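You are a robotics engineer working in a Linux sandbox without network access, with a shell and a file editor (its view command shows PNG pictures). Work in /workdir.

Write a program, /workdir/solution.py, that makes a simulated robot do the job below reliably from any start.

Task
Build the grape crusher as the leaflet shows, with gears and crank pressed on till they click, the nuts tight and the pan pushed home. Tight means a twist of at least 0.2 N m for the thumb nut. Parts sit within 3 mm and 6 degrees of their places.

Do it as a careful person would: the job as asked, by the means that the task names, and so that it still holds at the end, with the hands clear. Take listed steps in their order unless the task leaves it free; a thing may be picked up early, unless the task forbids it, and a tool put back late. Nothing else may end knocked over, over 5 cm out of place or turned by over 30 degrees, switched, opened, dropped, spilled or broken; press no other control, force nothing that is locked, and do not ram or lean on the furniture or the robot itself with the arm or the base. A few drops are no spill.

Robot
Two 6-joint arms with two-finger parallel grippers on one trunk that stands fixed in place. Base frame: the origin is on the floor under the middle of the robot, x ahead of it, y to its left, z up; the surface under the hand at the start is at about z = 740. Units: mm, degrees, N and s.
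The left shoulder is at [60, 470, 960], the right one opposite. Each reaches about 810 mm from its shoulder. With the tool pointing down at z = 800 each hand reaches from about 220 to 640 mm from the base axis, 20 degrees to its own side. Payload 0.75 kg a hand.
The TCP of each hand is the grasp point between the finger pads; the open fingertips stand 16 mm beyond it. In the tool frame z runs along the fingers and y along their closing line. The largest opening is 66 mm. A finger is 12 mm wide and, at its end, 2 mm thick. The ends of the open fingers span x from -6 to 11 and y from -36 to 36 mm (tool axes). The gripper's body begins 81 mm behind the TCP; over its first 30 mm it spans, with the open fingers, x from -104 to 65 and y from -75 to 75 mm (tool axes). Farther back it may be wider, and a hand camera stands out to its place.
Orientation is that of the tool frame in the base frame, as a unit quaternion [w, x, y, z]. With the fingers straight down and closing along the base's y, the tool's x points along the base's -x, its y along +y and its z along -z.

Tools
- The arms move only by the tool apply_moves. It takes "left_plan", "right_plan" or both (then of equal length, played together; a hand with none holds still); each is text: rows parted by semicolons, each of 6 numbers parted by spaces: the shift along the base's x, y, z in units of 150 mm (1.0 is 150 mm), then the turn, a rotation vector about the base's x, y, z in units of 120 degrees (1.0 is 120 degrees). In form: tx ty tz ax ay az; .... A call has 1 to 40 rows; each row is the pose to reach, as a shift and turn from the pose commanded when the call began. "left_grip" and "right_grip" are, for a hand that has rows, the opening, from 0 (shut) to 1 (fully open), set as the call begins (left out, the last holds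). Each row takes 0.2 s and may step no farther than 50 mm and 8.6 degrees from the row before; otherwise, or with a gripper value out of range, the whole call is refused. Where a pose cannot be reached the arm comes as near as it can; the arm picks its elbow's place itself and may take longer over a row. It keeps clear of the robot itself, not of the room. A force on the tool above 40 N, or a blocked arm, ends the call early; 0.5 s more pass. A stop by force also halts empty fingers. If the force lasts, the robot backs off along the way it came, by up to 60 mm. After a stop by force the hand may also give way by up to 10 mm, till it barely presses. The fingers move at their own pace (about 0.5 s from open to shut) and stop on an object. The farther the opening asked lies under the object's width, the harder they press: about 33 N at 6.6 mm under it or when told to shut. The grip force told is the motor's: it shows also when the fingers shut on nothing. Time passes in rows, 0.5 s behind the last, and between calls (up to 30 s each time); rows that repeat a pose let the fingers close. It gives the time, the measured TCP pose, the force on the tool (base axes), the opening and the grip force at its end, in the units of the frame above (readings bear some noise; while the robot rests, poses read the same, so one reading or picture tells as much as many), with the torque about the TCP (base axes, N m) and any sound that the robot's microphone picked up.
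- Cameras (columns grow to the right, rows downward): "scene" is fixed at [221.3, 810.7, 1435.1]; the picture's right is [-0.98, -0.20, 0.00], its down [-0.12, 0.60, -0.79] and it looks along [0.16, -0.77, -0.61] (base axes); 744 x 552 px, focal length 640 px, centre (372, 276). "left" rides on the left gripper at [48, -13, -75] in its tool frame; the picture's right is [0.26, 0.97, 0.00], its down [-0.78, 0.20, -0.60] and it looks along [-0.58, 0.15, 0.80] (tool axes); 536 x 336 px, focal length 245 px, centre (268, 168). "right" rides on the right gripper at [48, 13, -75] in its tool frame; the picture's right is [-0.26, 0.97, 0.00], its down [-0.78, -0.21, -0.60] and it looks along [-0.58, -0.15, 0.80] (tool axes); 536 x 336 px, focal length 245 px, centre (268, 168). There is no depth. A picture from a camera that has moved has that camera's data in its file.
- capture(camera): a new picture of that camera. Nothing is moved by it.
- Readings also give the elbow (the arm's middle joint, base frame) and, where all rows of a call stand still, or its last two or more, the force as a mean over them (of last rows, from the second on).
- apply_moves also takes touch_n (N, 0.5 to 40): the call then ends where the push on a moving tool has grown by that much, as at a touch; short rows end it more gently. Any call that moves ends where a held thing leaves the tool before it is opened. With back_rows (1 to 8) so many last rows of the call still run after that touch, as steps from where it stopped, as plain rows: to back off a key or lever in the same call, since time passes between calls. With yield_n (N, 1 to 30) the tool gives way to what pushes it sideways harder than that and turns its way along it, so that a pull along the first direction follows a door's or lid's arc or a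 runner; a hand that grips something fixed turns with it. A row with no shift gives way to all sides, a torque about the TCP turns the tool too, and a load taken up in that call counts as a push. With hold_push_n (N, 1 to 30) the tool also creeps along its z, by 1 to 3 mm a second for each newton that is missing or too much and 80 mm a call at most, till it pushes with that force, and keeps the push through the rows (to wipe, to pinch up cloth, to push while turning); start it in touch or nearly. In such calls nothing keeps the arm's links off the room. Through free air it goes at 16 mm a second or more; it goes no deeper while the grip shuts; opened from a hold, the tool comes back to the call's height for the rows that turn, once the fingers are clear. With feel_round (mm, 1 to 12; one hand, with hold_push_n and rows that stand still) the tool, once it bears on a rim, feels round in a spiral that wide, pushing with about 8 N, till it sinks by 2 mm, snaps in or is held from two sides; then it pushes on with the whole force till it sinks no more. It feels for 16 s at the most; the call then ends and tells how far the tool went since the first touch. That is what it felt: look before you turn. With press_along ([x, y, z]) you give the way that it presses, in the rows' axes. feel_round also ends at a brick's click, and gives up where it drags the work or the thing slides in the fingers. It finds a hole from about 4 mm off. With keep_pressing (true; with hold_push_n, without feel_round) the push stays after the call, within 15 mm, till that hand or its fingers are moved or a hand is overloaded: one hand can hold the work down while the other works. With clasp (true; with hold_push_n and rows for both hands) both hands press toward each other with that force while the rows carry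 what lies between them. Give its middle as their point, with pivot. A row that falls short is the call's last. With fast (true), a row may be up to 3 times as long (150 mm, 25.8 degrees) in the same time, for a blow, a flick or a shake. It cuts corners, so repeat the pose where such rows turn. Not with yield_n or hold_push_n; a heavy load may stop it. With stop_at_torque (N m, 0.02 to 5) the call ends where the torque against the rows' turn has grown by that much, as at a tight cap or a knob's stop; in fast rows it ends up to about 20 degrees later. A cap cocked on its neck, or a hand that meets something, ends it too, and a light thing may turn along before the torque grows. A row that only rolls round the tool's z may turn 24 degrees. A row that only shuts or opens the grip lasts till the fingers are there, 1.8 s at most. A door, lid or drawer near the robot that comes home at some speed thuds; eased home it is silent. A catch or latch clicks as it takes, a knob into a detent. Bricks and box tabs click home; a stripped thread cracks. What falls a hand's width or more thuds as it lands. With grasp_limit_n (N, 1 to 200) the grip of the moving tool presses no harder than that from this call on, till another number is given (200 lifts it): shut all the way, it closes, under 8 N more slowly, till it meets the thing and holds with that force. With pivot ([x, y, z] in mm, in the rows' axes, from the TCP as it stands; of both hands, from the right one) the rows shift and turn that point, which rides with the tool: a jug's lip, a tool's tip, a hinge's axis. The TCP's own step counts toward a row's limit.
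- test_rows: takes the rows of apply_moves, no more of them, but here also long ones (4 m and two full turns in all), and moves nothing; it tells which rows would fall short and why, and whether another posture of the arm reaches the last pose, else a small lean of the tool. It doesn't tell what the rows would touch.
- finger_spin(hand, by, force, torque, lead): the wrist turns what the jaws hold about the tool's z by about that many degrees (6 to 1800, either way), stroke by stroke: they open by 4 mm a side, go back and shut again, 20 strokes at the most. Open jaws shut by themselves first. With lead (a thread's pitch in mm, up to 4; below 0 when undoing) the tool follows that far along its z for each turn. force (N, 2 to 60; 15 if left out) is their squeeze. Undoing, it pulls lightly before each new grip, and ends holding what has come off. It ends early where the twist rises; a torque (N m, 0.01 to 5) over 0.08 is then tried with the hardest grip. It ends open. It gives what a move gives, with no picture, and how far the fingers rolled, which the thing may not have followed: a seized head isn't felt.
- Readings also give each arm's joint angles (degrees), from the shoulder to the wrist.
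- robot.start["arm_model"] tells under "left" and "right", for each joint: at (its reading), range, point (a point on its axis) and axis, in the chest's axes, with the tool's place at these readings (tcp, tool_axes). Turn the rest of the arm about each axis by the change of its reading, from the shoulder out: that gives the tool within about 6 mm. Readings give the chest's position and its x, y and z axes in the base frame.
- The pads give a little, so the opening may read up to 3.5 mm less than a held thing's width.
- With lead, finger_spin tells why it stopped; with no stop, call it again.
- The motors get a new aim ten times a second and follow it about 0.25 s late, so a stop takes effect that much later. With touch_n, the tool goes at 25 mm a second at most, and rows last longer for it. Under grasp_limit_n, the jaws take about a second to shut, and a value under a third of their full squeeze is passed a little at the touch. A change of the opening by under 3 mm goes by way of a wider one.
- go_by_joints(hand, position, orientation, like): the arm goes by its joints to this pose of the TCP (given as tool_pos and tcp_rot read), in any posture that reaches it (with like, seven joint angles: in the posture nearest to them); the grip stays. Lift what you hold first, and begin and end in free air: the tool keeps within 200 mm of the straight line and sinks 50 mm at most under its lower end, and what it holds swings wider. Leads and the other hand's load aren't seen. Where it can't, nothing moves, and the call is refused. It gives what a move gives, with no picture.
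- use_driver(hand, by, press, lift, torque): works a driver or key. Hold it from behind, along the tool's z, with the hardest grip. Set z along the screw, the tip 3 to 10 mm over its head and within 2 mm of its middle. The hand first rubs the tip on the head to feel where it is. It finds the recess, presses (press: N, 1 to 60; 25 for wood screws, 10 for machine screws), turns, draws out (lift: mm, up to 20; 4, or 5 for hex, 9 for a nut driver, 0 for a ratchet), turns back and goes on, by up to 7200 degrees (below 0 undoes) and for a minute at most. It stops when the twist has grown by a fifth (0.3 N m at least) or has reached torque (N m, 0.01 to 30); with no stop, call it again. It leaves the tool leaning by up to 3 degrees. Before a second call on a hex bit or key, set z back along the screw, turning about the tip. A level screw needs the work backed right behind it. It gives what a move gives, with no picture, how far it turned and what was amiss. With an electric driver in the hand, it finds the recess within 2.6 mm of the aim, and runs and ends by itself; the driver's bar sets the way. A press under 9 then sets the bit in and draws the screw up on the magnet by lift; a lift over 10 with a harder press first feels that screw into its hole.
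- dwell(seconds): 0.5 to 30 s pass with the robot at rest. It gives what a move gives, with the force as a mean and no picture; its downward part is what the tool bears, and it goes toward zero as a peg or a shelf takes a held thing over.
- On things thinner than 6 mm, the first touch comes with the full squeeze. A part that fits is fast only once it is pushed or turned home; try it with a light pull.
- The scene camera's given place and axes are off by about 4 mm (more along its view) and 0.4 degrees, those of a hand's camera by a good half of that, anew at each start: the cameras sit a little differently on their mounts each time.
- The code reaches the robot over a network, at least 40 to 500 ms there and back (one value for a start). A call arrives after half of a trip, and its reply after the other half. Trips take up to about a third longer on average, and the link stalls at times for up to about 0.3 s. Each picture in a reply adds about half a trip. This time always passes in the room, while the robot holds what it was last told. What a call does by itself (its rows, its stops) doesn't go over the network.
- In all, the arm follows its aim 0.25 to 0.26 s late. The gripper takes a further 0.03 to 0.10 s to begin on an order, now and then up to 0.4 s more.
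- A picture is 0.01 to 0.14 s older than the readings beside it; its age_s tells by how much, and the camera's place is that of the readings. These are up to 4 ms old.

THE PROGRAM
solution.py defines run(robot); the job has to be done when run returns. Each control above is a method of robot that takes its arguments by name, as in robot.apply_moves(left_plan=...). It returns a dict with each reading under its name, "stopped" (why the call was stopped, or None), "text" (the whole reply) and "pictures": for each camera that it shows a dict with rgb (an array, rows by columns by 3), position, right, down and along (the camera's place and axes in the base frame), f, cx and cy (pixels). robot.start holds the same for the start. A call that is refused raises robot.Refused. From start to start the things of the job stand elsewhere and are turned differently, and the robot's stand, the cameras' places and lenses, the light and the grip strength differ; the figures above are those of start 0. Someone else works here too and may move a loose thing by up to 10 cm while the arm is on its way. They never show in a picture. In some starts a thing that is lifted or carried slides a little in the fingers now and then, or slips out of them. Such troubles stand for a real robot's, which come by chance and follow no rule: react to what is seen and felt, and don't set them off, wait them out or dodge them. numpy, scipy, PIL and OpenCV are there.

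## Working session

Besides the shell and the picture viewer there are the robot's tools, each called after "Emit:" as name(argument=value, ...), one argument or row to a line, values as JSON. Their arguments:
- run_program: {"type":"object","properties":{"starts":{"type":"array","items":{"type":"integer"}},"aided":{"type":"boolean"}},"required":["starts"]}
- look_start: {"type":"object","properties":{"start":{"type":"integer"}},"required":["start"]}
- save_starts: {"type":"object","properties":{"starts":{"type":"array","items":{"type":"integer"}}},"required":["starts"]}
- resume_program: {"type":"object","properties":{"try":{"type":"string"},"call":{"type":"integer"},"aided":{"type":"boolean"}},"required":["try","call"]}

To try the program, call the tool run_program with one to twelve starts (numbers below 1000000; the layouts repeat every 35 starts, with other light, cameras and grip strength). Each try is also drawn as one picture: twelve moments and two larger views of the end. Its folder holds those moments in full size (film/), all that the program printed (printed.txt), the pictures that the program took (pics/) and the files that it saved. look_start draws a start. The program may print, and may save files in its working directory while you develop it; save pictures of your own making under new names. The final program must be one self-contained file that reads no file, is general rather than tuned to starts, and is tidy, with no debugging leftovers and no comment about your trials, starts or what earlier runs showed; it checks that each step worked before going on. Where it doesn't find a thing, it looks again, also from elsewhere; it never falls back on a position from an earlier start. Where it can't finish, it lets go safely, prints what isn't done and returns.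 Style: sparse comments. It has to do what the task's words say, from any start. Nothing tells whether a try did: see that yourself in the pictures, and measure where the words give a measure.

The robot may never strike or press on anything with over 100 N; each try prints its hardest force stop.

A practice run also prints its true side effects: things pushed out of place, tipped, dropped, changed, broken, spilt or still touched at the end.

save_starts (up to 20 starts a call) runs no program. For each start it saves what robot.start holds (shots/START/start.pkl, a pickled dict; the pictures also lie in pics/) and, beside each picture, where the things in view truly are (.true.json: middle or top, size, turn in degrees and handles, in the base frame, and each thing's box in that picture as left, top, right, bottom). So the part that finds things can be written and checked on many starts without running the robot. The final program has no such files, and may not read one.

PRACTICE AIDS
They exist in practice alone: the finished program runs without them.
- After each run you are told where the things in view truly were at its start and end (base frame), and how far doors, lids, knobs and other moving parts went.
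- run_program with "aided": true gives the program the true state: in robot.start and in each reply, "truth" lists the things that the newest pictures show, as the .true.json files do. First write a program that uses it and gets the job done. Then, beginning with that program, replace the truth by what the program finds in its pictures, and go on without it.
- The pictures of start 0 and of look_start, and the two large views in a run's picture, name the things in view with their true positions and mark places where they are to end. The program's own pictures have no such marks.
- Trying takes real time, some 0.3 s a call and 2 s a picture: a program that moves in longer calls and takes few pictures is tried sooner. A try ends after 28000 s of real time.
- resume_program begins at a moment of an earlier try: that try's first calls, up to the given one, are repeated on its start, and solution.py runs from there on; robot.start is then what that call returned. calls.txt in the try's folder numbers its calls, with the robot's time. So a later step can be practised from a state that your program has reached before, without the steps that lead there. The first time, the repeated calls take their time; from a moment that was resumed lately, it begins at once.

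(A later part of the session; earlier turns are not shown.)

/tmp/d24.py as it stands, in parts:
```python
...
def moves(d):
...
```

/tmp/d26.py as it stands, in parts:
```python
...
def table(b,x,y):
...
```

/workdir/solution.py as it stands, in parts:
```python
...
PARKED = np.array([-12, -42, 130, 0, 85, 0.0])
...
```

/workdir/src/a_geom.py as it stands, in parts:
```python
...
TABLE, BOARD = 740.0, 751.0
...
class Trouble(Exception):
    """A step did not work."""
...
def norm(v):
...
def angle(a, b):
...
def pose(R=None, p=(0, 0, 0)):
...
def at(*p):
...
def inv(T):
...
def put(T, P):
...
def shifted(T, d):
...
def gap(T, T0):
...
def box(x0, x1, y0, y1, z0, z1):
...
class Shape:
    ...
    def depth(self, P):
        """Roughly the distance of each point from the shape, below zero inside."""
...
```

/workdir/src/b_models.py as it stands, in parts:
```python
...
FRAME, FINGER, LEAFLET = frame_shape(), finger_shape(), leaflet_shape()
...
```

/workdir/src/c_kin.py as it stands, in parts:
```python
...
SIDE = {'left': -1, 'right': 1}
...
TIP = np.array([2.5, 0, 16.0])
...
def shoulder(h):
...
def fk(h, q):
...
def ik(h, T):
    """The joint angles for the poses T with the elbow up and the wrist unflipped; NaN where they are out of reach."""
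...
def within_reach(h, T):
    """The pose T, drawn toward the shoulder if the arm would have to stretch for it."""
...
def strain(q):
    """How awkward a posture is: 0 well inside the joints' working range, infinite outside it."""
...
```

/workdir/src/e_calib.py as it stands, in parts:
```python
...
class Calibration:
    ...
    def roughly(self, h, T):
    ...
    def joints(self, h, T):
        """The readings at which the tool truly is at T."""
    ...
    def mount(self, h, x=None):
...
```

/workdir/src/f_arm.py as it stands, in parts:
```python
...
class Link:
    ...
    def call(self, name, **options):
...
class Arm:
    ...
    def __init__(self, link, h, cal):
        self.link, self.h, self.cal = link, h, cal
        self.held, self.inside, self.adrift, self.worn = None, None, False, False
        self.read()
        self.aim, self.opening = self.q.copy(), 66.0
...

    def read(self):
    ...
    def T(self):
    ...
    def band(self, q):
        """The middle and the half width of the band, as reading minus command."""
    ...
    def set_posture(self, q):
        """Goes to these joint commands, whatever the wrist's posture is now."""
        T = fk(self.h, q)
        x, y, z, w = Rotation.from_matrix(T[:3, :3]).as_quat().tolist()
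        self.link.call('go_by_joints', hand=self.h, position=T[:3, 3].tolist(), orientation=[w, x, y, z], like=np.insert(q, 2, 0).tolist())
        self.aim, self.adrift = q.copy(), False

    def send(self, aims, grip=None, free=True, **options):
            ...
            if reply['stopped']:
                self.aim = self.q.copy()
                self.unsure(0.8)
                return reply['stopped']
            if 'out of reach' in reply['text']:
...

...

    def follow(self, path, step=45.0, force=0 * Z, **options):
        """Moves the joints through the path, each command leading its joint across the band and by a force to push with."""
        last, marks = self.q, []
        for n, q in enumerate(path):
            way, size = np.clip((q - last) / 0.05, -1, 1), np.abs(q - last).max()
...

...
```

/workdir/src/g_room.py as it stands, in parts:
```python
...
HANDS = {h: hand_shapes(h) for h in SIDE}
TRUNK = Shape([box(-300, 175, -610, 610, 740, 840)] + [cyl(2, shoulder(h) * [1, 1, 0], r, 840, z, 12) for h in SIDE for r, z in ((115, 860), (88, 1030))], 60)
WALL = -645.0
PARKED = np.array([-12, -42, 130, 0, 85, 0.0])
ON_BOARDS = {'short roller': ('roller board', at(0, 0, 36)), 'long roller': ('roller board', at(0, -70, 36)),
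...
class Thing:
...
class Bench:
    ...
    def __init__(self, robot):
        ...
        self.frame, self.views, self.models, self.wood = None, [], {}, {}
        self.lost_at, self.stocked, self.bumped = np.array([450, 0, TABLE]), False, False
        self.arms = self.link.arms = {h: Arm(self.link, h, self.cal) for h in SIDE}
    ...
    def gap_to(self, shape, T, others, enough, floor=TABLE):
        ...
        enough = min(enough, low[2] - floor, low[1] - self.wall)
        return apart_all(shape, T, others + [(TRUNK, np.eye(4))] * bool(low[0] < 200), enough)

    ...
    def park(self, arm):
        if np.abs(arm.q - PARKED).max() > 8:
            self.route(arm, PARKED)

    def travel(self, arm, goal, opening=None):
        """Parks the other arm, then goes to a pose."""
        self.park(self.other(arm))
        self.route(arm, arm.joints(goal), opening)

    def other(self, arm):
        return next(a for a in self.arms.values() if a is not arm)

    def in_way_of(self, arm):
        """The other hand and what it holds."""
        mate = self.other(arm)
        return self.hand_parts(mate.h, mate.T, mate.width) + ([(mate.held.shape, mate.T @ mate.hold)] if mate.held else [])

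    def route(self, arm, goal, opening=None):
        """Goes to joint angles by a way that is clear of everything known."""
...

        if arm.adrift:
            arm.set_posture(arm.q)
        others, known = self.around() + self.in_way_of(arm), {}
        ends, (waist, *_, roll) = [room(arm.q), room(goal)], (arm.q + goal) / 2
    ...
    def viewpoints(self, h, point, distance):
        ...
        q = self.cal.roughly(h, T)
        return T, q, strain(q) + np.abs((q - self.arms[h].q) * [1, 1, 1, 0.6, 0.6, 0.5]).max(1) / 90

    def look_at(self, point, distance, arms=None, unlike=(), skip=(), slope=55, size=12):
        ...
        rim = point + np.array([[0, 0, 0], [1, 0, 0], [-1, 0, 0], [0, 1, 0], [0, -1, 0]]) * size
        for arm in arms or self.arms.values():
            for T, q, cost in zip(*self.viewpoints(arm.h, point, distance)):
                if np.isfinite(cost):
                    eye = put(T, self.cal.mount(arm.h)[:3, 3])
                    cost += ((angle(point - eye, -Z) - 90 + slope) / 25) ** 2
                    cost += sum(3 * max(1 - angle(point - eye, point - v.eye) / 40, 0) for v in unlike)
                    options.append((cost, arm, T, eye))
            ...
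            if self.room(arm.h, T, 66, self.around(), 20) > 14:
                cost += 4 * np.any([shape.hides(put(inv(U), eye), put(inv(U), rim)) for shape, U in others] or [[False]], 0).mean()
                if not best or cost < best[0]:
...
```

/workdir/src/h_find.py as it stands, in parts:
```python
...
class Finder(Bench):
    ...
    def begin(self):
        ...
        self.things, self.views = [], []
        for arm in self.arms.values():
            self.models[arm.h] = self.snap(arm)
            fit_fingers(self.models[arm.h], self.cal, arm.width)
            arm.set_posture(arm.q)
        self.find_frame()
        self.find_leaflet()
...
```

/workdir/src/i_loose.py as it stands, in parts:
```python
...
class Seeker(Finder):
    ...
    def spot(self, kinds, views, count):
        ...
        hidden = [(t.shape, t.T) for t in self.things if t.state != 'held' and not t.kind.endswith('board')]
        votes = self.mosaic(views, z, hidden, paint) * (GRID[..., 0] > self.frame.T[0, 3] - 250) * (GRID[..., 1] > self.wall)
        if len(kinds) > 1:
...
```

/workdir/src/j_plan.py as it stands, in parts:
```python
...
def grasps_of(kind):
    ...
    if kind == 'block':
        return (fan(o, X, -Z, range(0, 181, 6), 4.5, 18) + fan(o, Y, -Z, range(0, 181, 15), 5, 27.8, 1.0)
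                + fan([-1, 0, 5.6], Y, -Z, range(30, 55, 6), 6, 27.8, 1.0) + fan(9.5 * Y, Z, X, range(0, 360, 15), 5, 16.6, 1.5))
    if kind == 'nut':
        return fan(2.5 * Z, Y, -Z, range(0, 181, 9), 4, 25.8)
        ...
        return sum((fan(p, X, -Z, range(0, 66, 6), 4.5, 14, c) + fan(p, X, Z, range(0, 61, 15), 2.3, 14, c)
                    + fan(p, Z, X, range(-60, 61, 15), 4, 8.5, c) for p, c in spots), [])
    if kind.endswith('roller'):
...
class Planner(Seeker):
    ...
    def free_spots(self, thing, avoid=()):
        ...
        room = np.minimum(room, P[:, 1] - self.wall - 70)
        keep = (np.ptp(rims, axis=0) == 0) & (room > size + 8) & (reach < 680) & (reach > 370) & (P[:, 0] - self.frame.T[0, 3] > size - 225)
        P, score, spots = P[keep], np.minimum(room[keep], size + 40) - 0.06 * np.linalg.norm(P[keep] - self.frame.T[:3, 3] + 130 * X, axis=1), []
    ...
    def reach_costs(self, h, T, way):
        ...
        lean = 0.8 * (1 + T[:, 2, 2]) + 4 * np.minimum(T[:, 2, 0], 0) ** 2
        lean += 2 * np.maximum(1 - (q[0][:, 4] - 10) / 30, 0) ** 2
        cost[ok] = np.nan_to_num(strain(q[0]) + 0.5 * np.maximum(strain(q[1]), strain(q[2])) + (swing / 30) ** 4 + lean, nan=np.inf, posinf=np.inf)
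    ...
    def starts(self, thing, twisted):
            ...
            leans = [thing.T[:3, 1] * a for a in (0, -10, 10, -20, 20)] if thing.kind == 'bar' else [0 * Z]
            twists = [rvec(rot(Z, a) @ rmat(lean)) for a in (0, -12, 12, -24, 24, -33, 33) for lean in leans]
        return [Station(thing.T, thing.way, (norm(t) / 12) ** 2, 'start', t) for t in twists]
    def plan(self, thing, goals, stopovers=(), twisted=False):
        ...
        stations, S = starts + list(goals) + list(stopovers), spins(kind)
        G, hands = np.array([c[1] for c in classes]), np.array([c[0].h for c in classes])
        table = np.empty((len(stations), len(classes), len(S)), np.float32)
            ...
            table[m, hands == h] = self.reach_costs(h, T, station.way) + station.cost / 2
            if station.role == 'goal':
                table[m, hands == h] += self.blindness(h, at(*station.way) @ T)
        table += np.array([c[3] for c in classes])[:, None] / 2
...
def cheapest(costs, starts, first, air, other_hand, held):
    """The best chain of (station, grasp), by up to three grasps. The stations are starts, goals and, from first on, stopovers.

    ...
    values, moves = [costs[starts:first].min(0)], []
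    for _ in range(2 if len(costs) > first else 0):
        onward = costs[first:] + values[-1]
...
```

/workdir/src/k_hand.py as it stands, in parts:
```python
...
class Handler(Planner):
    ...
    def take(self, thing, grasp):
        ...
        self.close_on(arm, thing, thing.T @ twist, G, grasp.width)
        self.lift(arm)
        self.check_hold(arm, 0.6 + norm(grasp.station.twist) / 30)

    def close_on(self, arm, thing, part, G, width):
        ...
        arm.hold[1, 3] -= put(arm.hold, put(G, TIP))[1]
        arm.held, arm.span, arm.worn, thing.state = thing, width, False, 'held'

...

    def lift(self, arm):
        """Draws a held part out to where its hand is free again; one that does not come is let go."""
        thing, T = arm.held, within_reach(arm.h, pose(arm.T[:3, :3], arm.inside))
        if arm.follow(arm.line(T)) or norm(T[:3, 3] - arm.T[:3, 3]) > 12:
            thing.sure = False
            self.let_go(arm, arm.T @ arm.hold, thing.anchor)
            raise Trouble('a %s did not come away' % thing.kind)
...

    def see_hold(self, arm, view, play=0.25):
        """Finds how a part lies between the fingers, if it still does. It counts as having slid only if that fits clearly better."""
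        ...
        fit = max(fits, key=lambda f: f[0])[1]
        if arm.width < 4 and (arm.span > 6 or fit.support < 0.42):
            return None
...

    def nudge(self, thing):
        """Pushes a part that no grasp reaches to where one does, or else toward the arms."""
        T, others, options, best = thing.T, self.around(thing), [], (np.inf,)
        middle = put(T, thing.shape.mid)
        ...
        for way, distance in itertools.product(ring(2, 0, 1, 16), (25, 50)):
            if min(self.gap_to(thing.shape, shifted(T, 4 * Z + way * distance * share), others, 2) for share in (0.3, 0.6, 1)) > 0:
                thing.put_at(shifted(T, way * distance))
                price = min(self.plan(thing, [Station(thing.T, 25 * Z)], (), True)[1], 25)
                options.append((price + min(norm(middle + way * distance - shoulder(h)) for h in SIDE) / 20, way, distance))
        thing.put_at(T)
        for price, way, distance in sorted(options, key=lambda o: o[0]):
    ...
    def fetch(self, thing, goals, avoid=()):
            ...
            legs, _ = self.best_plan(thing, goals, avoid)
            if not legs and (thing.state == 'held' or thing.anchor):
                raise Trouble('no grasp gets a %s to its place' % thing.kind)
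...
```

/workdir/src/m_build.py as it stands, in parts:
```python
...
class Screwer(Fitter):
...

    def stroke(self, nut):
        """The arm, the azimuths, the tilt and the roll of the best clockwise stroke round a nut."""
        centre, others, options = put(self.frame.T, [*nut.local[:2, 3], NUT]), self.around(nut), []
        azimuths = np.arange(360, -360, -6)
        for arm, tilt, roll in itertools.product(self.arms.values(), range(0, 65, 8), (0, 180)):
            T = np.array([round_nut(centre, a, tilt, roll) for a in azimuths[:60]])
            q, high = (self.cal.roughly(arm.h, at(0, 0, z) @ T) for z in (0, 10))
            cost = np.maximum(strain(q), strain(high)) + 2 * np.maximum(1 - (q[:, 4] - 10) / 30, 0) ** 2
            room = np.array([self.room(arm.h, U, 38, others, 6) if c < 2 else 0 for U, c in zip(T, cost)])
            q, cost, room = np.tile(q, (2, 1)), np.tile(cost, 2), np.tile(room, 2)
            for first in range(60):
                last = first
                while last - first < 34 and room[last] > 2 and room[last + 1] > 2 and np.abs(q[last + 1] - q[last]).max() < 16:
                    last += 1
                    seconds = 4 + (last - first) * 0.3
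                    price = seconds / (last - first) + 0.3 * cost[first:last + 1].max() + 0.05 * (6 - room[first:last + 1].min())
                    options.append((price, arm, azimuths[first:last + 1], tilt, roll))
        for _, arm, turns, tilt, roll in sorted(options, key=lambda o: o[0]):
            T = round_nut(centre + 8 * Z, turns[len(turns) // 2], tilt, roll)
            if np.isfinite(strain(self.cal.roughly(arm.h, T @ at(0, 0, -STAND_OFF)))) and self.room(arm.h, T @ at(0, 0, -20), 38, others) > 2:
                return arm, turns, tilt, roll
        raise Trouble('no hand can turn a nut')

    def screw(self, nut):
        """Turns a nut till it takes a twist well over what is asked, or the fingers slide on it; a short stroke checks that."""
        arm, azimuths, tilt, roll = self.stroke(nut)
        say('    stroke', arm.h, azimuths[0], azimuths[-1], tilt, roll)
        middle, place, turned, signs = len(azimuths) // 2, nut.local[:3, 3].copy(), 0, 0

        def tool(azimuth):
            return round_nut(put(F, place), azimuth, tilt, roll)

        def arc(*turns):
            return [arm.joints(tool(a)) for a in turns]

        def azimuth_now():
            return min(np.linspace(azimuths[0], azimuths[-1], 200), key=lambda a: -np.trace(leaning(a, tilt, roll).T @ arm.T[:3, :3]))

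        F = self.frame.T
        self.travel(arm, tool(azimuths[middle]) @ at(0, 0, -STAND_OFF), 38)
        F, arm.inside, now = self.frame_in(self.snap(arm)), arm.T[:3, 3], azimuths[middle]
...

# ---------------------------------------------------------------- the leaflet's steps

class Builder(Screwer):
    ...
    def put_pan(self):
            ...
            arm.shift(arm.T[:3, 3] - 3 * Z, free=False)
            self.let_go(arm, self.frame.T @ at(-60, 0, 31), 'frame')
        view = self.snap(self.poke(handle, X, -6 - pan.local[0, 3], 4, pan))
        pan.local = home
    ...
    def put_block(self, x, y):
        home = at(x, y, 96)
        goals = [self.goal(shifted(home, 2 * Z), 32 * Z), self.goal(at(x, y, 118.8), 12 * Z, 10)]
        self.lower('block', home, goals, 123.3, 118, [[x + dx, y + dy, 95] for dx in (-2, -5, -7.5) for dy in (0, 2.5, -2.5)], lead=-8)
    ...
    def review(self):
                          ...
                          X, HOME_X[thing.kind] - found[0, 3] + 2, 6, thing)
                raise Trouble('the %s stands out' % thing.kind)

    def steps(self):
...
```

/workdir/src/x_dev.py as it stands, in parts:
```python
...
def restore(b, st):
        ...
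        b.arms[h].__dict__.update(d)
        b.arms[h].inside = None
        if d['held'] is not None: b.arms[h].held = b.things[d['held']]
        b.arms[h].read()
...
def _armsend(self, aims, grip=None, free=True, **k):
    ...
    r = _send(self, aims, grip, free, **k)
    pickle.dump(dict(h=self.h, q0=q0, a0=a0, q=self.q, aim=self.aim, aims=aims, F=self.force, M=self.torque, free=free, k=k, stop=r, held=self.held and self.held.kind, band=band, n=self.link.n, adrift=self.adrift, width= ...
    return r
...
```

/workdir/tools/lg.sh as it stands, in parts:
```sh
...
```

```bash
cd /workdir; cat > /tmp/d27.py <<'E'
exec(open('/workdir/tools/off.py').read())
for d in ('034_start13','037_start48','037_start41','037_start47','034_start12','037_start46','037_start39'):
    b=offline('/workdir/runs/%s/ck_stock.pkl'%d); F=b.frame.T[:3,3]
    print(d,F.round(),' '.join('%s%s'%(t.kind[:2],(t.T[:3,3]-F)[:2].round().astype(int).tolist()) for t in b.things if t.kind in('block','nut','bar','hopper','pan','leaflet')))
E
python /tmp/d27.py;  W=210 tools/lg.sh 037_start41 block2 | grep -v "peck\|hold \|frame \[" | head -12; grep -v "^  view\|    cal " runs/037_start48/log.txt | head -12 | cut -c1-170; tail -5 runs/037_start48/printed.txt | cut -c1-600
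```

```text
034_start13 [526. -54. 740.] le[172, 10] ho[97, 406] pa[-126, 394] ba[-27, -493] ba[61, -262] bl[-192, 263] bl[-35, 167] nu[-224, -138] bl[-44, 235] nu[-227, -402] bl[94, 90] nu[-36, -341] nu[53, -441]
037_start48 [527. -55. 740.] le[170, 12] pa[-125, 393] ho[98, 406] ba[-27, -492] ba[61, -261] nu[-227, -401] bl[-34, 167] nu[-224, -138] nu[53, -441] bl[-44, 236] bl[-191, 262] nu[-33, -339] bl[114, -5]
037_start41 [529. -98. 740.] le[177, 6] pa[-147, 368] ho[45, 433] ba[167, -244] ba[175, -303] nu[-232, -204] bl[70, 239] nu[-221, -257] bl[-217, 216] nu[109, -360] bl[-129, -7] nu[-127, -437] bl[101, 118]
037_start47 [533.   3. 740.] le[184, -1] pa[-109, 467] ho[109, 341] ba[-153, -495] ba[171, -229] nu[-82, -347] bl[-192, -30] bl[-34, 241] nu[-146, -409] nu[116, -444] bl[87, 129] nu[87, -302] bl[-171, 133]
034_start12 [534.   1. 740.] le[189, -5] ho[110, 341] pa[-106, 467] ba[-154, -494] ba[171, -231] bl[-193, -29] nu[85, -303] nu[114, -444] nu[-147, -409] bl[-34, 241] nu[-83, -346] bl[87, 129] bl[-172, 134]
037_start46 [581. -49. 740.] le[191, -22] pa[-46, 378] ho[117, 387] ba[144, -343] ba[-85, -454] nu[-172, -135] nu[-3, -439] nu[-187, -195] nu[-198, -239] bl[-106, 132] bl[-161, 161] bl[-215, 378] bl[-144, -4]
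037_start39 [536. -48. 740.] le[222, 35] pa[-100, 421] ho[147, 362] ba[124, -339] ba[61, -307] nu[-173, -106] bl[-164, -28] bl[-197, 49] bl[31, 172] nu[174, -262] bl[0, 441] nu[24, -129] nu[124, -199]
== checkpoint block2 call 251 t 522.70
  inspect ('block',) [630.26  19.83 747.31] -> block [629.45  20.28 748.11] [-0.01  0.01  1.  ] 0.69 0.84 clue 1.00 
  best_plan block loose [629.45  20.28 748.11] inf [] 
    nudge [-0. -1.  0.] 25 left [ 0.54 -0.54 -0.64]
  ! inspect no hand can look at a place
TROUBLE block3 no hand can look at a place
  regain done t 551.30 
  inspect ('block',) [599.06 141.08 759.33] -> block [598.81 142.12 759.8 ] [ 0.01 -0.01  1.  ] 0.72 0.83 clue 1.00 
  best_plan block loose [598.81 142.12 759.8 ] 6.78 [('start:l/w18/l36/tw12', 'goal:l/w18/l36')] 
  close_on block width 17.40 of 18 miss [1.38 0.29 0.41] 
  best_plan block held [599.62 141.68 760.24] 5.09 [('start:l/w18/l33', 'table:l/w18/l34'), ('table:r/w18/l5', 'goal:r/w18/l5')] 
  set_down done t 601.60 
  inspect ('nut', 'block') [621.4   35.3  747.61] -> 
  inspect ('nut', 'block') [393.78 614.93 755.84] -> 
  inspect ('nut', 'block') [665.31 571.15 749.35] -> 
  inspect ('nut', 'block') [700.77 568.61 749.97] -> 
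  inspect ('nut', 'block') [646.35 575.9  753.01] -> 
  inspect ('nut', 'block') [620.85 533.66 748.46] -> 
== checkpoint stock call 102 t 254.80
  inspect ('pan',) [401.71 337.93 766.44] -> pan [401.53 339.91 771.02] [ 0.02 -0.02  1.  ] 0.65 0.75 clue 0.47 
  best_plan pan loose [401.53 339.91 771.02] 3.85 [('start:l/w2/l11', 'goal:l/w2/l10')] 
  close_on pan width 2.30 of 2 miss [ 1.76 -0.5   0.21] 
  best_plan pan held [402.22 339.28 770.56] 4.15 [('start:l/w2/l11', 'goal:l/w2/l11')] 
    peck from [ -0.07  -0.03  -0.09 -48.24  -0.14   0.06] aside [ 0.  0. -0.]
```

Emit:
look_start(
  start=48,
)

```text
time: 0.0
left_tool_pos: [308.7, 174.0, 1069.2]
left_tcp_rot: [-0.007, 0.001, 1.0, 0.008]
left_force: [-0.2, 0.6, -0.2]
left_wrist_torque: [0.02, 0.03, -0.02]
left_gripper_width: 66.0
left_grip_force: 0.0
left_joint angles: [49.9, 6.2, 0.0, 80.5, 0.1, 94.5, 49.8]
left_elbow: [119.1, 402.9, 1252.2]
right_tool_pos: [329.1, -127.4, 1055.3]
right_tcp_rot: [-0.007, -0.003, 1.0, -0.008]
right_force: [-0.1, 1.2, 0.3]
right_wrist_torque: [-0.01, 0.02, -0.02]
right_gripper_width: 66.1
right_grip_force: 0.0
right_joint angles: [51.8, 16.2, 0.0, 69.3, 0.0, 95.8, 51.5]
right_elbow: [149.4, -359.7, 1233.4]
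chest position: [0.2, -0.3, 960.0]
chest axes: [[1.0, 0.0004, 0.0], [-0.0004, 1.0, 0.0], [0.0, 0.0, 1.0]]
pictures: runs/038_start48/pics/000_scene.png, runs/038_start48/pics/000_right.png, runs/038_start48/pics/000_left.png
```

```bash
cd /workdir; cat tools/ed.py; python - <<'E'
exec(open('/workdir/tools/ed.py').read())
# arm
sub('f_arm',"""        self.held, self.inside, self.adrift, self.worn = None, None, False, False
""","""        self.held, self.inside, self.bound = None, None, None
        self.adrift = self.worn = self.emptied = False
""")
sub('f_arm','''        """Goes to these joint commands, whatever the wrist's posture is now."""
        T = fk(self.h, q)
        x, y, z, w = Rotation.from_matrix(T[:3, :3]).as_quat().tolist()
        self.link.call('go_by_joints', hand=self.h, position=T[:3, 3].tolist(), orientation=[w, x, y, z], like=np.insert(q, 2, 0).tolist())
        self.aim, self.adrift = q.copy(), False
''','''        """Goes to these joint commands, whatever the command is now; or a little higher, if that is refused."""
        for up in (0, 15, 40, 90):
            T = within_reach(self.h, shifted(fk(self.h, q), up * Z)) if up else fk(self.h, q)
            x, y, z, w = Rotation.from_matrix(T[:3, :3]).as_quat().tolist()
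            try:
                self.link.call('go_by_joints', hand=self.h, position=T[:3, 3].tolist(), orientation=[w, x, y, z], like=np.insert(q, 2, 0).tolist())
            except self.link.robot.Refused:
                continue
            self.aim = ik(self.h, T) if up else q.copy()
            return
        self.aim = self.q.copy()
''')
sub('f_arm',"""        self.held, self.inside, self.bound = None, None, None
        self.adrift = self.worn = self.emptied = False
""","""        self.held, self.inside, self.bound, self.worn, self.emptied = None, None, None, False, False
""")
sub('f_arm',"""                self.aim = self.q.copy()
                self.unsure(0.8)
""","""                self.aim, self.emptied = self.q.copy(), self.emptied or 'left the tool' in reply['stopped']
                self.unsure(0.8)
""")
sub('f_arm','''    def follow(self, path, step=45.0, force=0 * Z, **options):
        """Moves the joints through the path, each command leading its joint across the band and by a force to push with."""
        last, marks = self.q, []
''','''    def follow(self, path, step=45.0, force=0 * Z, first=(), **options):
        """Moves the joints through the path, each command leading its joint across the band and by a force to push with."""
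        last, marks = self.q, list(first)
''')
sub('g_room',"""        if arm.adrift:
            arm.set_posture(arm.q)
""","")
sub('g_room',"box(-300, 175, -610, 610, 740, 840)","box(-300, 195, -610, 610, 740, 858)")
sub('g_room',"low[0] < 200","low[0] < 240")
sub('g_room',"self.lost_at, self.stocked, self.bumped = np.array([450, 0, TABLE]), False, False","self.lost_at, self.stocked, self.bumped, self.shunned = np.array([450, 0, TABLE]), False, False, []")
sub('g_room',"""        self.park(self.other(arm))
        self.route(arm, arm.joints(goal), opening)
""","""        self.park(self.other(arm))
        arm.bound = goal
        self.route(arm, arm.joints(goal), opening)

    def distaste(self, h, T):
        \"\"\"A price for tool poses like those that have led to trouble.\"\"\"
        price = np.zeros(T.shape[:-2])
        for U in (U for hand, U in self.shunned if hand == h):
            turn = 3 - (T[..., :3, :3] * U[:3, :3]).sum((-2, -1))
            price += 3 * np.exp(-turn / 0.04) * (np.linalg.norm(T[..., :3, 3] - U[:3, 3], axis=-1) < 75)
        return price
""")
sub('g_room',"""        for arm in self.arms.values():
            self.link""" if 0 else """        if np.abs(arm.q - PARKED).max() > 8:
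            self.route(arm, PARKED)
""","""        arm.bound = None
        if np.abs(arm.q - PARKED).max() > 8:
            self.route(arm, PARKED)
""")
sub('g_room',"return T, q, strain(q) + np.abs((q - self.arms[h].q)","return T, q, strain(q) + self.distaste(h, T) + np.abs((q - self.arms[h].q)")
sub('g_room',"""        for arm in arms or self.arms.values():
            for T, q, cost in zip(*self.viewpoints(arm.h, point, distance)):
                if np.isfinite(cost):
                    eye = put(T, self.cal.mount(arm.h)[:3, 3])
                    cost += ((angle(point - eye, -Z) - 90 + slope) / 25) ** 2
""","""        for arm, farther in itertools.product(arms or self.arms.values(), range(4)):
            for T, q, cost in zip(*self.viewpoints(arm.h, point, distance + 55 * farther)):
                if np.isfinite(cost):
                    eye = put(T, self.cal.mount(arm.h)[:3, 3])
                    cost += 1.5 * farther + ((angle(point - eye, -Z) - 90 + slope) / 25) ** 2
""")
sub('g_room',"cost += 4 * np.any(","cost += 6 * np.any(")
# planner
sub('j_plan',"""        return (fan(o, X, -Z, range(0, 181, 6), 4.5, 18) + fan(o, Y, -Z, range(0, 181, 15), 5, 27.8, 1.0)
                + fan([-1, 0, 5.6], Y, -Z, range(30, 55, 6), 6, 27.8, 1.0) + fan(9.5 * Y, Z, X, range(0, 360, 15), 5, 16.6, 1.5))
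""","""        high = sum((fan([-7, 0, 5 * math.sin(math.radians(a)) - 0.8], Y, -Z, [a], 0, 27.8, 1.0) for a in range(24, 61, 6)), [])
        return (fan(o, X, -Z, range(0, 181, 6), 4.5, 18) + fan(o, Y, -Z, range(0, 181, 10), 5, 27.8, 1.0)
                + high + fan(9.5 * Y, Z, X, range(0, 360, 15), 5, 16.6, 1.5))
""")
sub('j_plan',"""                    + fan(p, Z, X, range(-60, 61, 15), 4, 8.5, c) for p, c in spots), [])""",
"""                    + fan(p, Z, X, range(-60, 61, 15), 4, 8.5, c) for p, c in spots), fan([0, 21, -6.5], Y, Z, range(-60, 61, 10), 2, 19.3, 3))""")
sub('j_plan',"lean += 2 * np.maximum(1 - (q[0][:, 4] - 10) / 30, 0) ** 2","lean += 2 * np.maximum(1 - (q[0][:, 4] - 10) / 30, 0) ** 2 + self.distaste(h, T)")
sub('j_plan',"for a in (0, -12, 12, -24, 24, -33, 33) for lean in leans]","for a in (0, -12, 12, -24, 24, -33, 33, -41, 41, -48, 48) for lean in leans]")
sub('j_plan',"""            if station.role == 'goal':
""","""            table[m, hands == h] += 30 * (norm(station.twist) > 30) * (widths[hands == h, None] > 19)
            if station.role == 'goal':
""")
sub('j_plan',"G, hands = np.array([c[1] for c in classes]), np.array([c[0].h for c in classes])","G, widths, hands = np.array([c[1] for c in classes]), np.array([c[2] for c in classes]), np.array([c[0].h for c in classes])")
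sub('j_plan',"for _ in range(2 if len(costs) > first else 0):","for _ in range(3 if len(costs) > first else 0):")
sub('j_plan',"by up to three grasps","by up to four grasps")
# handler
sub('k_hand',"""        self.lift(arm)
        self.check_hold(arm, 0.6""","""        start = arm.T
        if not self.lift(arm) and norm(gap(arm.T, start)[3:]) < 8:
            self.let_go(arm, arm.T @ arm.hold, thing.anchor)
            raise Trouble('a %s did not come away' % thing.kind)
        self.check_hold(arm, 0.6""")
between('k_hand',"    def lift(self, arm):","    def see_hold(",'''    def lift(self, arm):
        """Draws a held part out to where its hand is free again; False if it does not come."""
        T, arm.inside = within_reach(arm.h, pose(arm.T[:3, :3], arm.inside)), None
        return not arm.follow(arm.line(T)) and norm(T[:3, 3] - arm.T[:3, 3]) < 12

''')
sub('k_hand',"arm.held, arm.span, arm.worn, thing.state = thing, width, False, 'held'","arm.held, arm.span, arm.worn, arm.emptied, thing.state = thing, width, False, False, 'held'")
sub('k_hand',"if arm.width < 4 and (arm.span > 6 or fit.support < 0.42):","if arm.width < 4 and (arm.span > 6 or fit.support < 0.42 or arm.emptied):")
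sub('k_hand',"""            if min(self.gap_to(thing.shape, shifted(T, 4 * Z + way * distance * share), others, 2) for share in (0.3, 0.6, 1)) > 0:
                thing.put_at(shifted(T, way * distance))
                price = min(self.plan(thing, [Station(thing.T, 25 * Z)], (), True)[1], 25)
                options.append((price + min(norm(middle + way * distance - shoulder(h)) for h in SIDE) / 20, way, distance))
""","""            end = middle + way * distance
            free = min(self.gap_to(thing.shape, shifted(T, 4 * Z + way * distance * share), others, 2) for share in (0.3, 0.6, 1)) > 0
            if free and end[0] > self.frame.T[0, 3] + EDGE + 45:
                thing.put_at(shifted(T, way * distance))
                price = self.grasp_price(thing)
                if np.isfinite(price) or openness(end) > openness(middle) + 15:
                    options.append((min(price, 25) - openness(end) / 20, way, distance))
""")
sub('k_hand','''        """Pushes a part that no grasp reaches to where one does, or else toward the arms."""
''','''        """Pushes a part that no grasp reaches to where one does, or else toward the arms and away from the frame."""
        def openness(P):
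            return 1.5 * min(FRAME.depth(put(inv(self.frame.T), P + 50 * Z)[None])[0], 100) - min(norm(P - shoulder(h)) for h in SIDE)

''')
sub('k_hand',"""    def nudge(self, thing):""","""    def grasp_price(self, thing):
        lifted = [Station(s.T, s.way, 0, 'air', s.twist) for s in self.starts(thing, True)]
        return self.plan(thing, lifted, (), True)[1]

    def nudge(self, thing):""")
sub('k_hand',"if not legs and (thing.state == 'held' or thing.anchor):","if not legs and (thing.state == 'held' or thing.anchor or np.isfinite(self.grasp_price(thing))):")
sub('k_hand',"""        for arm in self.arms.values():
            if arm.held and not self.see_hold""","""        for arm in self.arms.values():
            if arm.bound is not None and (arm.inside is not None or norm(gap(arm.T, arm.bound)[3:]) > 15) and not arm.emptied:
                self.shunned.append((arm.h, arm.bound))
            arm.bound = None
            if arm.held and not self.see_hold""")
sub('g_room',"WALL = -645.0\n","WALL, EDGE = -645.0, -250.0  # the room's wall and the table's near edge, from the frame\n")
sub('i_loose',"(GRID[..., 0] > self.frame.T[0, 3] - 250)","(GRID[..., 0] > self.frame.T[0, 3] + EDGE)")
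sub('j_plan',"(P[:, 0] - self.frame.T[0, 3] > size - 225)","(P[:, 0] - self.frame.T[0, 3] > EDGE + 25 + size)")
sub('x_dev',"adrift=self.adrift, ","")
sub('x_dev',"        b.arms[h].inside = None\n","        b.arms[h].inside = b.arms[h].bound = None\n")
# builder
sub('m_build',"goals = [self.goal(shifted(home, 2 * Z), 32 * Z), self.goal(at(x, y, 118.8), 12 * Z, 10)]","goals = [self.goal(at(x, y, z), (131 - z) * Z, cost) for z, cost in ((98, 0), (107, 3), (113, 6), (117.8, 10))]")
sub('m_build',"""            self.let_go(arm, self.frame.T @ at(-60, 0, 31), 'frame')
""","""            pan.way = self.frame.T[:3, :3] @ (-54 * X)
            self.let_go(arm, self.frame.T @ at(-60, 0, 31), 'frame')
""")
sub('m_build',"""                raise Trouble('the %s stands out' % thing.kind)
""","""                if thing.kind != 'pan' or found[0, 3] < HOME_X['pan'] - 6:
                    raise Trouble('the %s stands out' % thing.kind)
""")
E
grep -n "left the tool" -B3 -A6 runs/037_start41/log.txt | cut -c1-150 | head -20; python - <<'E'
import pickle
f=open('/workdir/runs/037_start41/moves.pkl','rb'); L=[]
while True:
    try: L.append(pickle.load(f))
    except Exception: break
k=[i for i,m in enumerate(L) if m['stop']][0]
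print([(m['n'],m['width']) for m in L[k-3:k+4]])
E
sed -n '/def depth/,/^    def /p' src/a_geom.py
```

```text
def sub(f, a, b, n=1):
    f = '/workdir/src/' + f + '.py'; s = open(f).read()
    assert a in s, (f, a)
    open(f, 'w').write(s.replace(a, b, n))
def between(f, a, z, b):
    f = '/workdir/src/' + f + '.py'; s = open(f).read(); i = s.index(a); j = s.index(z, i) if z else len(s)
    open(f, 'w').write(s[:i] + b + s[j:])
76-  view 27 left t 190.60 call 79
77-    hold pan sup 0.57 size 716 change [-6.89 -5.98 -1.88 -0.42  0.57  6.37] width 0.00
78-  best_plan pan held [383.29 269.38 770.96] 4.31 [('start:l/w2/l17', 'table:l/w2/l17'), ('table:r/w2/l0', 'goal:r/w2/l1')] 
79:  STOP apply_moves stopped in row 1 (left hand): the held thing left the tool; the commanded pose is now the measured one
80:  ! set_down the left arm was stopped on its way: stopped in row 1 (left hand): the held thing left the tool; the commanded pose is now the measure
81:TROUBLE pan the left arm was stopped on its way: stopped in row 1 (left hand): the held thing left the tool; the commanded pose is now the measured
82-  view 28 left t 192.80 call 81
83-  regain done t 192.80 
84-  best_plan pan held [383.29 269.38 770.96] 4.29 [('start:l/w2/l18', 'table:l/w2/l18'), ('table:r/w2/l0', 'goal:r/w2/l1')] 
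85-  view 29 left t 201.30 call 83
86-  ! see_hold fails, width 0.00
87-  ! set_down a pan has gone astray
[(76, 24.2), (77, 2.4), (78, 0.0), (80, 0.0), (82, 0.0), (84, 65.7), (87, 65.7)]
    def depth(self, P):
        """Roughly the distance of each point from the shape, below zero inside."""
        return np.maximum.reduceat(P @ self.planes[:, :3].T + self.planes[:, 3], self.first, axis=1).min(1)

    def hides(self, eye, P, grow=-0.05):
```

```bash
cd /workdir; grep -h "close_on hopper" runs/03*/log.txt | cut -c1-40 | tr '\n' ' '; python - <<'E'
exec(open('/workdir/tools/ed.py').read())
sub('f_arm',"self.held, self.inside, self.bound, self.worn, self.emptied = None, None, None, False, False","self.held, self.inside, self.bound, self.worn = None, None, None, False")
sub('f_arm',"self.aim, self.emptied = self.q.copy(), self.emptied or 'left the tool' in reply['stopped']","self.aim = self.q.copy()")
sub('k_hand',"arm.held, arm.span, arm.worn, arm.emptied, thing.state = thing, width, False, False, 'held'","arm.held, arm.span, arm.worn, thing.state = thing, width, False, 'held'")
sub('k_hand',"if arm.width < 4 and (arm.span > 6 or fit.support < 0.42 or arm.emptied):","if arm.width < 0.5 or arm.width < 4 and (arm.span > 6 or fit.support < 0.42):")
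sub('k_hand'," > 15) and not arm.emptied:"," > 15):")
sub('k_hand',"""        lifted = [Station(s.T, s.way, 0, 'air', s.twist) for s in self.starts(thing, True)]
        return self.plan(thing, lifted, (), True)[1]
""","""        return self.plan(thing, self.starts(thing, True), (), True)[1]
""")
between('m_build',"    def stroke(self, nut):","# ---------------------------------------------------------------- the leaflet's steps",'''    def stroke(self, nut):
        """The arm, the azimuths, the tilt and the roll of the best clockwise stroke round a nut.

        The nut has eight flats, and the fingers square it up to the nearest one as they shut."""
        centre, others, options = put(self.frame.T, [*nut.local[:2, 3], NUT]), self.around(nut), []
        azimuths = np.arange(360, -360, -7.5)
        for arm, tilt, roll in itertools.product(self.arms.values(), range(0, 69, 4), (0, 180)):
            T = np.array([round_nut(centre, a, tilt, roll) for a in azimuths[:48]])
            q, high = (self.cal.roughly(arm.h, at(0, 0, z) @ T) for z in (0, 10))
            cost = np.maximum(strain(q), strain(high)) + 2 * np.maximum(1 - (q[:, 4] - 10) / 30, 0) ** 2
            room = np.array([self.room(arm.h, U, 37, others, 6) if c < 4.5 else 0 for U, c in zip(T, cost)])
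            q, cost, room = np.tile(q, (2, 1)), np.tile(cost + self.distaste(arm.h, T), 2), np.tile(room, 2)
            for first, steps in itertools.product(range(48), (4, 5, 11, 17, 23, 29)):
                span = slice(first, first + steps + 1)
                swing = np.abs(np.diff(q[span], axis=0)).max()
                if room[span].min() > 1.5 and swing < 28:
                    price = (8 + steps) / (steps + 1 if steps > 4 else 3) + 0.25 * cost[span].max() + 0.06 * (6 - room[span].min()) + (swing / 30) ** 2
                    options.append((price, arm, azimuths[span], tilt, roll))
        for _, arm, turns, tilt, roll in sorted(options, key=lambda o: o[0]):
            T = round_nut(centre + 8 * Z, turns[len(turns) // 2], tilt, roll)
            if np.isfinite(strain(self.cal.roughly(arm.h, T @ at(0, 0, -STAND_OFF)))) and self.room(arm.h, T @ at(0, 0, -20), 37, others) > 1.5:
                return arm, turns, tilt, roll
        raise Trouble('no hand can turn a nut')

    def screw(self, nut):
        """Turns a nut till it takes a twist well over what is asked, or the fingers slide on it; a short stroke checks that."""
        arm, azimuths, tilt, roll = self.stroke(nut)
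        say('    stroke', arm.h, azimuths[0], azimuths[-1], tilt, roll)
        middle, place, turned, signs = len(azimuths) // 2, nut.local[:3, 3].copy(), 0, 0

        def tool(azimuth):
            return round_nut(put(F, place), azimuth, tilt, roll)

        def arc(*turns):
            return [arm.joints(tool(a)) for a in turns]

        def azimuth_now():
            return min(np.linspace(azimuths[0], azimuths[-1], 200), key=lambda a: -np.trace(leaning(a, tilt, roll).T @ arm.T[:3, :3]))

        F = self.frame.T
        self.travel(arm, tool(azimuths[middle]) @ at(0, 0, -STAND_OFF), 37)
        F, arm.inside, now = self.frame_in(self.snap(arm)), arm.T[:3, 3], azimuths[middle]
        arm.follow(arm.line(tool(now)))
        unseen, hard, idle = np.inf, False, 0
        while signs < (2 if place[2] < NUT + 2.5 else 5):
            if arm.follow(arc(now, *azimuths[azimuths > now][::-1]), first=[arm.q - arm.band(arm.q)[0]], grip=37):
                raise Trouble('the fingers met something beside a nut')
            if unseen > 350 or hard:
                view, idle, unseen = self.snap(arm, False), idle + 1, 0
                F, found = self.frame_in(view, [(nut.shape, nut.T)]), self.found_at(nut, [view], at(*place[:2], NUT - 2), Z, 12)
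                place[2] = np.clip(place[2] - 1 if found is None else found[2, 3], NUT - 0.5, 146)
                if place[2] < nut.local[2, 3] - 1.2:
                    nut.local, idle = at(*place), 0
                if idle > 9:
                    raise Trouble('a nut does not get tight')
            arm.settle(tool(azimuths[0]), TIP, 1.2 if hard else 2.3, Z, 2, 9)
            low = hard or place[2] < NUT + 2
            if low:
                arm.grip(0)
            stop = arm.follow(arc(*azimuths[1:6 if hard else None]), force=-Z * (7 if place[2] > NUT + 4 else 2), first=[arm.aim] * 2 * (not low),
                              grip=0, free=False, stop_at_torque=0.25 if low else 0.4)
            if not 15 < arm.width < 28:
                raise Trouble('the fingers did not close on a nut as they should')
            now = azimuth_now()
            say('    turn', int(turned), float(place[2]), 'w', arm.width, 'by', float(azimuths[0] - now), 'tip', put(inv(F) @ arm.T, TIP) - place, arm.force, arm.torque, (stop or '')[30:55], truth(self, 'nut', place), 't', float(self.link.last['time']))
            hard = bool(stop) or arm.torque[2] > 0.28 or arm.width < 21.5
            signs = signs + 1 if hard else max(signs - 0.5, 0)
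            turned, unseen = turned + azimuths[0] - now + 7, unseen + azimuths[0] - now + 7
            if low or hard:
                arm.relax(37)
        if abs(now - azimuths[middle]) > 12:
            arm.follow(arc(*np.linspace(now, azimuths[middle], 2 + int(abs(now - azimuths[middle]) / 7.5))))
        self.draw_back(arm)
        say('    screwed', float(turned))


''')
E
W=175 tools/lg.sh 037_start35 hopper | grep "turn\|stroke\|found" | tail -12; W=175 tools/lg.sh 037_start37 hopper | grep "turn\|stroke" | tail -7; W=175 tools/lg.sh 037_start42 hopper | grep "turn\|stroke" | tail -7;  W=175 tools/lg.sh 037_start40 hopper | grep "turn\|stroke" | tail -7
```

```text
  close_on hopper width 2.10 of 1.70 mis   close_on hopper width 2.30 of 1.70 mis   close_on hopper width 2.00 of 1.70 mis   close_on hopper width 1.90 of 1.70 mis   close_on hopper width 1.90 of 1.70 mis   close_on hopper width 1.80 of 1.70 mis   close_on hopper width 2.00 of 1.70 mis     turn 1656 135.30 w 23.30 by 138.00 tip [ 0.48  0.74 -0.1 ] [-6.1 -6.8  7. ] [0.2  0.18 0.09]  T[-55, -81, 137] y-102 t0
    turn 1794 135.30 w 23.40 by 138.00 tip [ 0.96  1.02 -1.42] [-5.9 -6.   4.5] [0.06 0.08 0.04]  T[-55, -81, 137] y124 t0
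    turn 1932 135.30 w 23.00 by 138.00 tip [-0.95  0.49 -1.5 ] [-6.4 -7.4  5.1] [0.29 0.01 0.04]  T[-55, -81, 136] y-11 t0
    found nut 0.90 293 [-0.08 -0.14  0.83 -1.01  0.21 -0.2 ]
    turn 2070 135.30 w 23.20 by 133.84 tip [-0.47  0.91 -2.78] [-1.2 -0.1  4.1] [-0.09 -0.01 -0.36] : the torque grew by the  T[-55, -81, 136] y-141 t0
    found nut 0.90 281 [-0.21  0.38 -0.72 -0.25 -0.12  1.53]
    turn 2203 135.33 w 23.40 by 0.00 tip [-1.69  0.87  0.42] [-4.7 -1.9 -0.2] [ 0.21 -0.27 -0.39]  the torque grew by the a T[-55, -81, 136] y-143 t0
    found crank 0.83 362 [ 0.17  0.29  0.41 -0.5  -0.41  0.03]
    found yellow gear 0.85 557 [ 0.06  0.79  0.03  0.93  0.47 -0.44]
    found red gear 0.80 512 [ 0.5  -0.34  0.57  1.18 -0.45 -0.53]
    found crank 0.77 585 [ 0.19 -0.41 -0.27 -0.7  -1.02 -0.34]
    found pan 0.74 315 [ 1.64 -0.48  0.49  0.37 -0.28 -0.96]
    turn 2030 135.82 w 24.10 by 102.00 tip [-1.2  -0.91 -1.68] [-6.9  5.6  1.1] [-0.08 -0.11  0.07]  T[-50, 79, 137] y-111 t0
    turn 2132 135.82 w 24.80 by 101.49 tip [-1.05 -1.15 -1.69] [-7.9  5.9  1.5] [-0.14 -0.15  0.07]  T[-50, 79, 136] y148 t0
    turn 2233 135.82 w 24.60 by 101.49 tip [-0.86 -1.06 -1.61] [-2.2  2.8  3.7] [0.17 0.16 0.11]  T[-50, 79, 136] y45 t0
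    turn 2335 135.82 w 23.70 by 37.42 tip [ 0.37 -0.81 -1.09] [ 1.8 -0.6  1.5] [ 0.    0.11 -0.39] the torque grew by the am T[-50, 79, 136] y6 t0
    turn 2372 135.30 w 23.10 by 35.37 tip [ 0.22  0.93 -3.18] [-4.3  5.5  1.9] [ 0.16 -0.21  0.25]  T[-50, 79, 136] y6 t0
    turn 2408 135.30 w 24.40 by 101.49 tip [-1.48 -2.17 -1.91] [-7.5  6.  -0.4] [-0.1  -0.17  0.44]  T[-50, 79, 136] y1 t0
    turn 2509 135.30 w 24.00 by 1.03 tip [ 0.13  0.48 -1.09] [-1.7  1.9 -2.9] [ 0.   -0.06  0.07] the torque grew by the am T[-50, 79, 136] y1 t0
    turn 1794 137.09 w 23.40 by 42.00 tip [ 1.21 -4.29 -0.34] [-4.6  3.9  2. ] [-0.08 -0.28  0.09]  T[50, 80, 136] y4 t0
    turn 1836 137.09 w 23.50 by 42.00 tip [ 0.99 -3.62 -0.58] [-1.3  1.7  2.3] [0.13 0.1  0.05]  T[50, 80, 136] y-42 t0
    turn 1878 137.09 w 23.40 by 42.00 tip [ 1.14 -3.23 -1.72] [ 2.3 -1.7  3.9] [0.16 0.02 0.08]  T[50, 80, 136] y-86 t0
    turn 1920 137.09 w 23.40 by 42.00 tip [ 1.41 -4.31 -2.1 ] [ 5.4 -4.1  3.6] [0.13 0.02 0.04]  T[50, 80, 136] y-131 t0
    turn 1962 137.09 w 23.30 by 42.00 tip [ 1.33 -4.01  1.26] [-6.   4.   2.5] [ 0.   -0.25  0.08]  T[50, 80, 136] y-177 t0
    turn 2004 137.09 w 24.30 by 41.37 tip [ 1.48 -4.01  1.07] [-7.   3.6  4. ] [-0.06 -0.03  0.42]  T[50, 80, 136] y144 t0
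    turn 2046 135.39 w 23.10 by 35.46 tip [ 0.86 -2.29 -0.43] [-6.9  4.7  3. ] [ 0.02 -0.13  0.46]  T[50, 80, 136] y143 t0
    turn 1916 136.09 w 23.60 by 42.00 tip [ 1.36 -2.57  0.99] [-2.5  1.6  3.2] [0.08 0.   0.04]  T[50, 80, 136] y138 t0
    turn 1958 136.09 w 23.50 by 41.79 tip [ 1.36 -2.46 -0.39] [-4.8  3.6  1.9] [-0.09 -0.23  0.11]  T[50, 80, 136] y95 t0
    turn 1999 136.09 w 23.90 by 41.37 tip [ 1.47 -2.4   0.42] [-7.5  4.8  2.7] [0.01 0.01 0.32]  T[50, 80, 136] y51 t0
    turn 2041 135.30 w 23.60 by 35.46 tip [ 2.44 -2.6  -0.24] [-5.   2.3  2.9] [-0.03 -0.13  0.14]  T[50, 80, 136] y51 t0
    turn 2076 135.30 w 23.30 by 40.94 tip [ 1.92 -1.88 -0.69] [-5.8  4.1  2. ] [ 0.   -0.05  0.45]  T[50, 80, 136] y50 t0
    turn 2117 135.30 w 23.80 by 35.88 tip [ 1.32 -2.01 -1.22] [-5.2  3.8  2.4] [ 0.07 -0.12  0.09]  T[50, 80, 136] y50 t0
    turn 2153 135.30 w 23.40 by 41.58 tip [ 1.44 -2.6  -1.78] [-5.7  3.1  1.4] [-0.15 -0.06  0.39]  T[50, 80, 136] y49 t0
```

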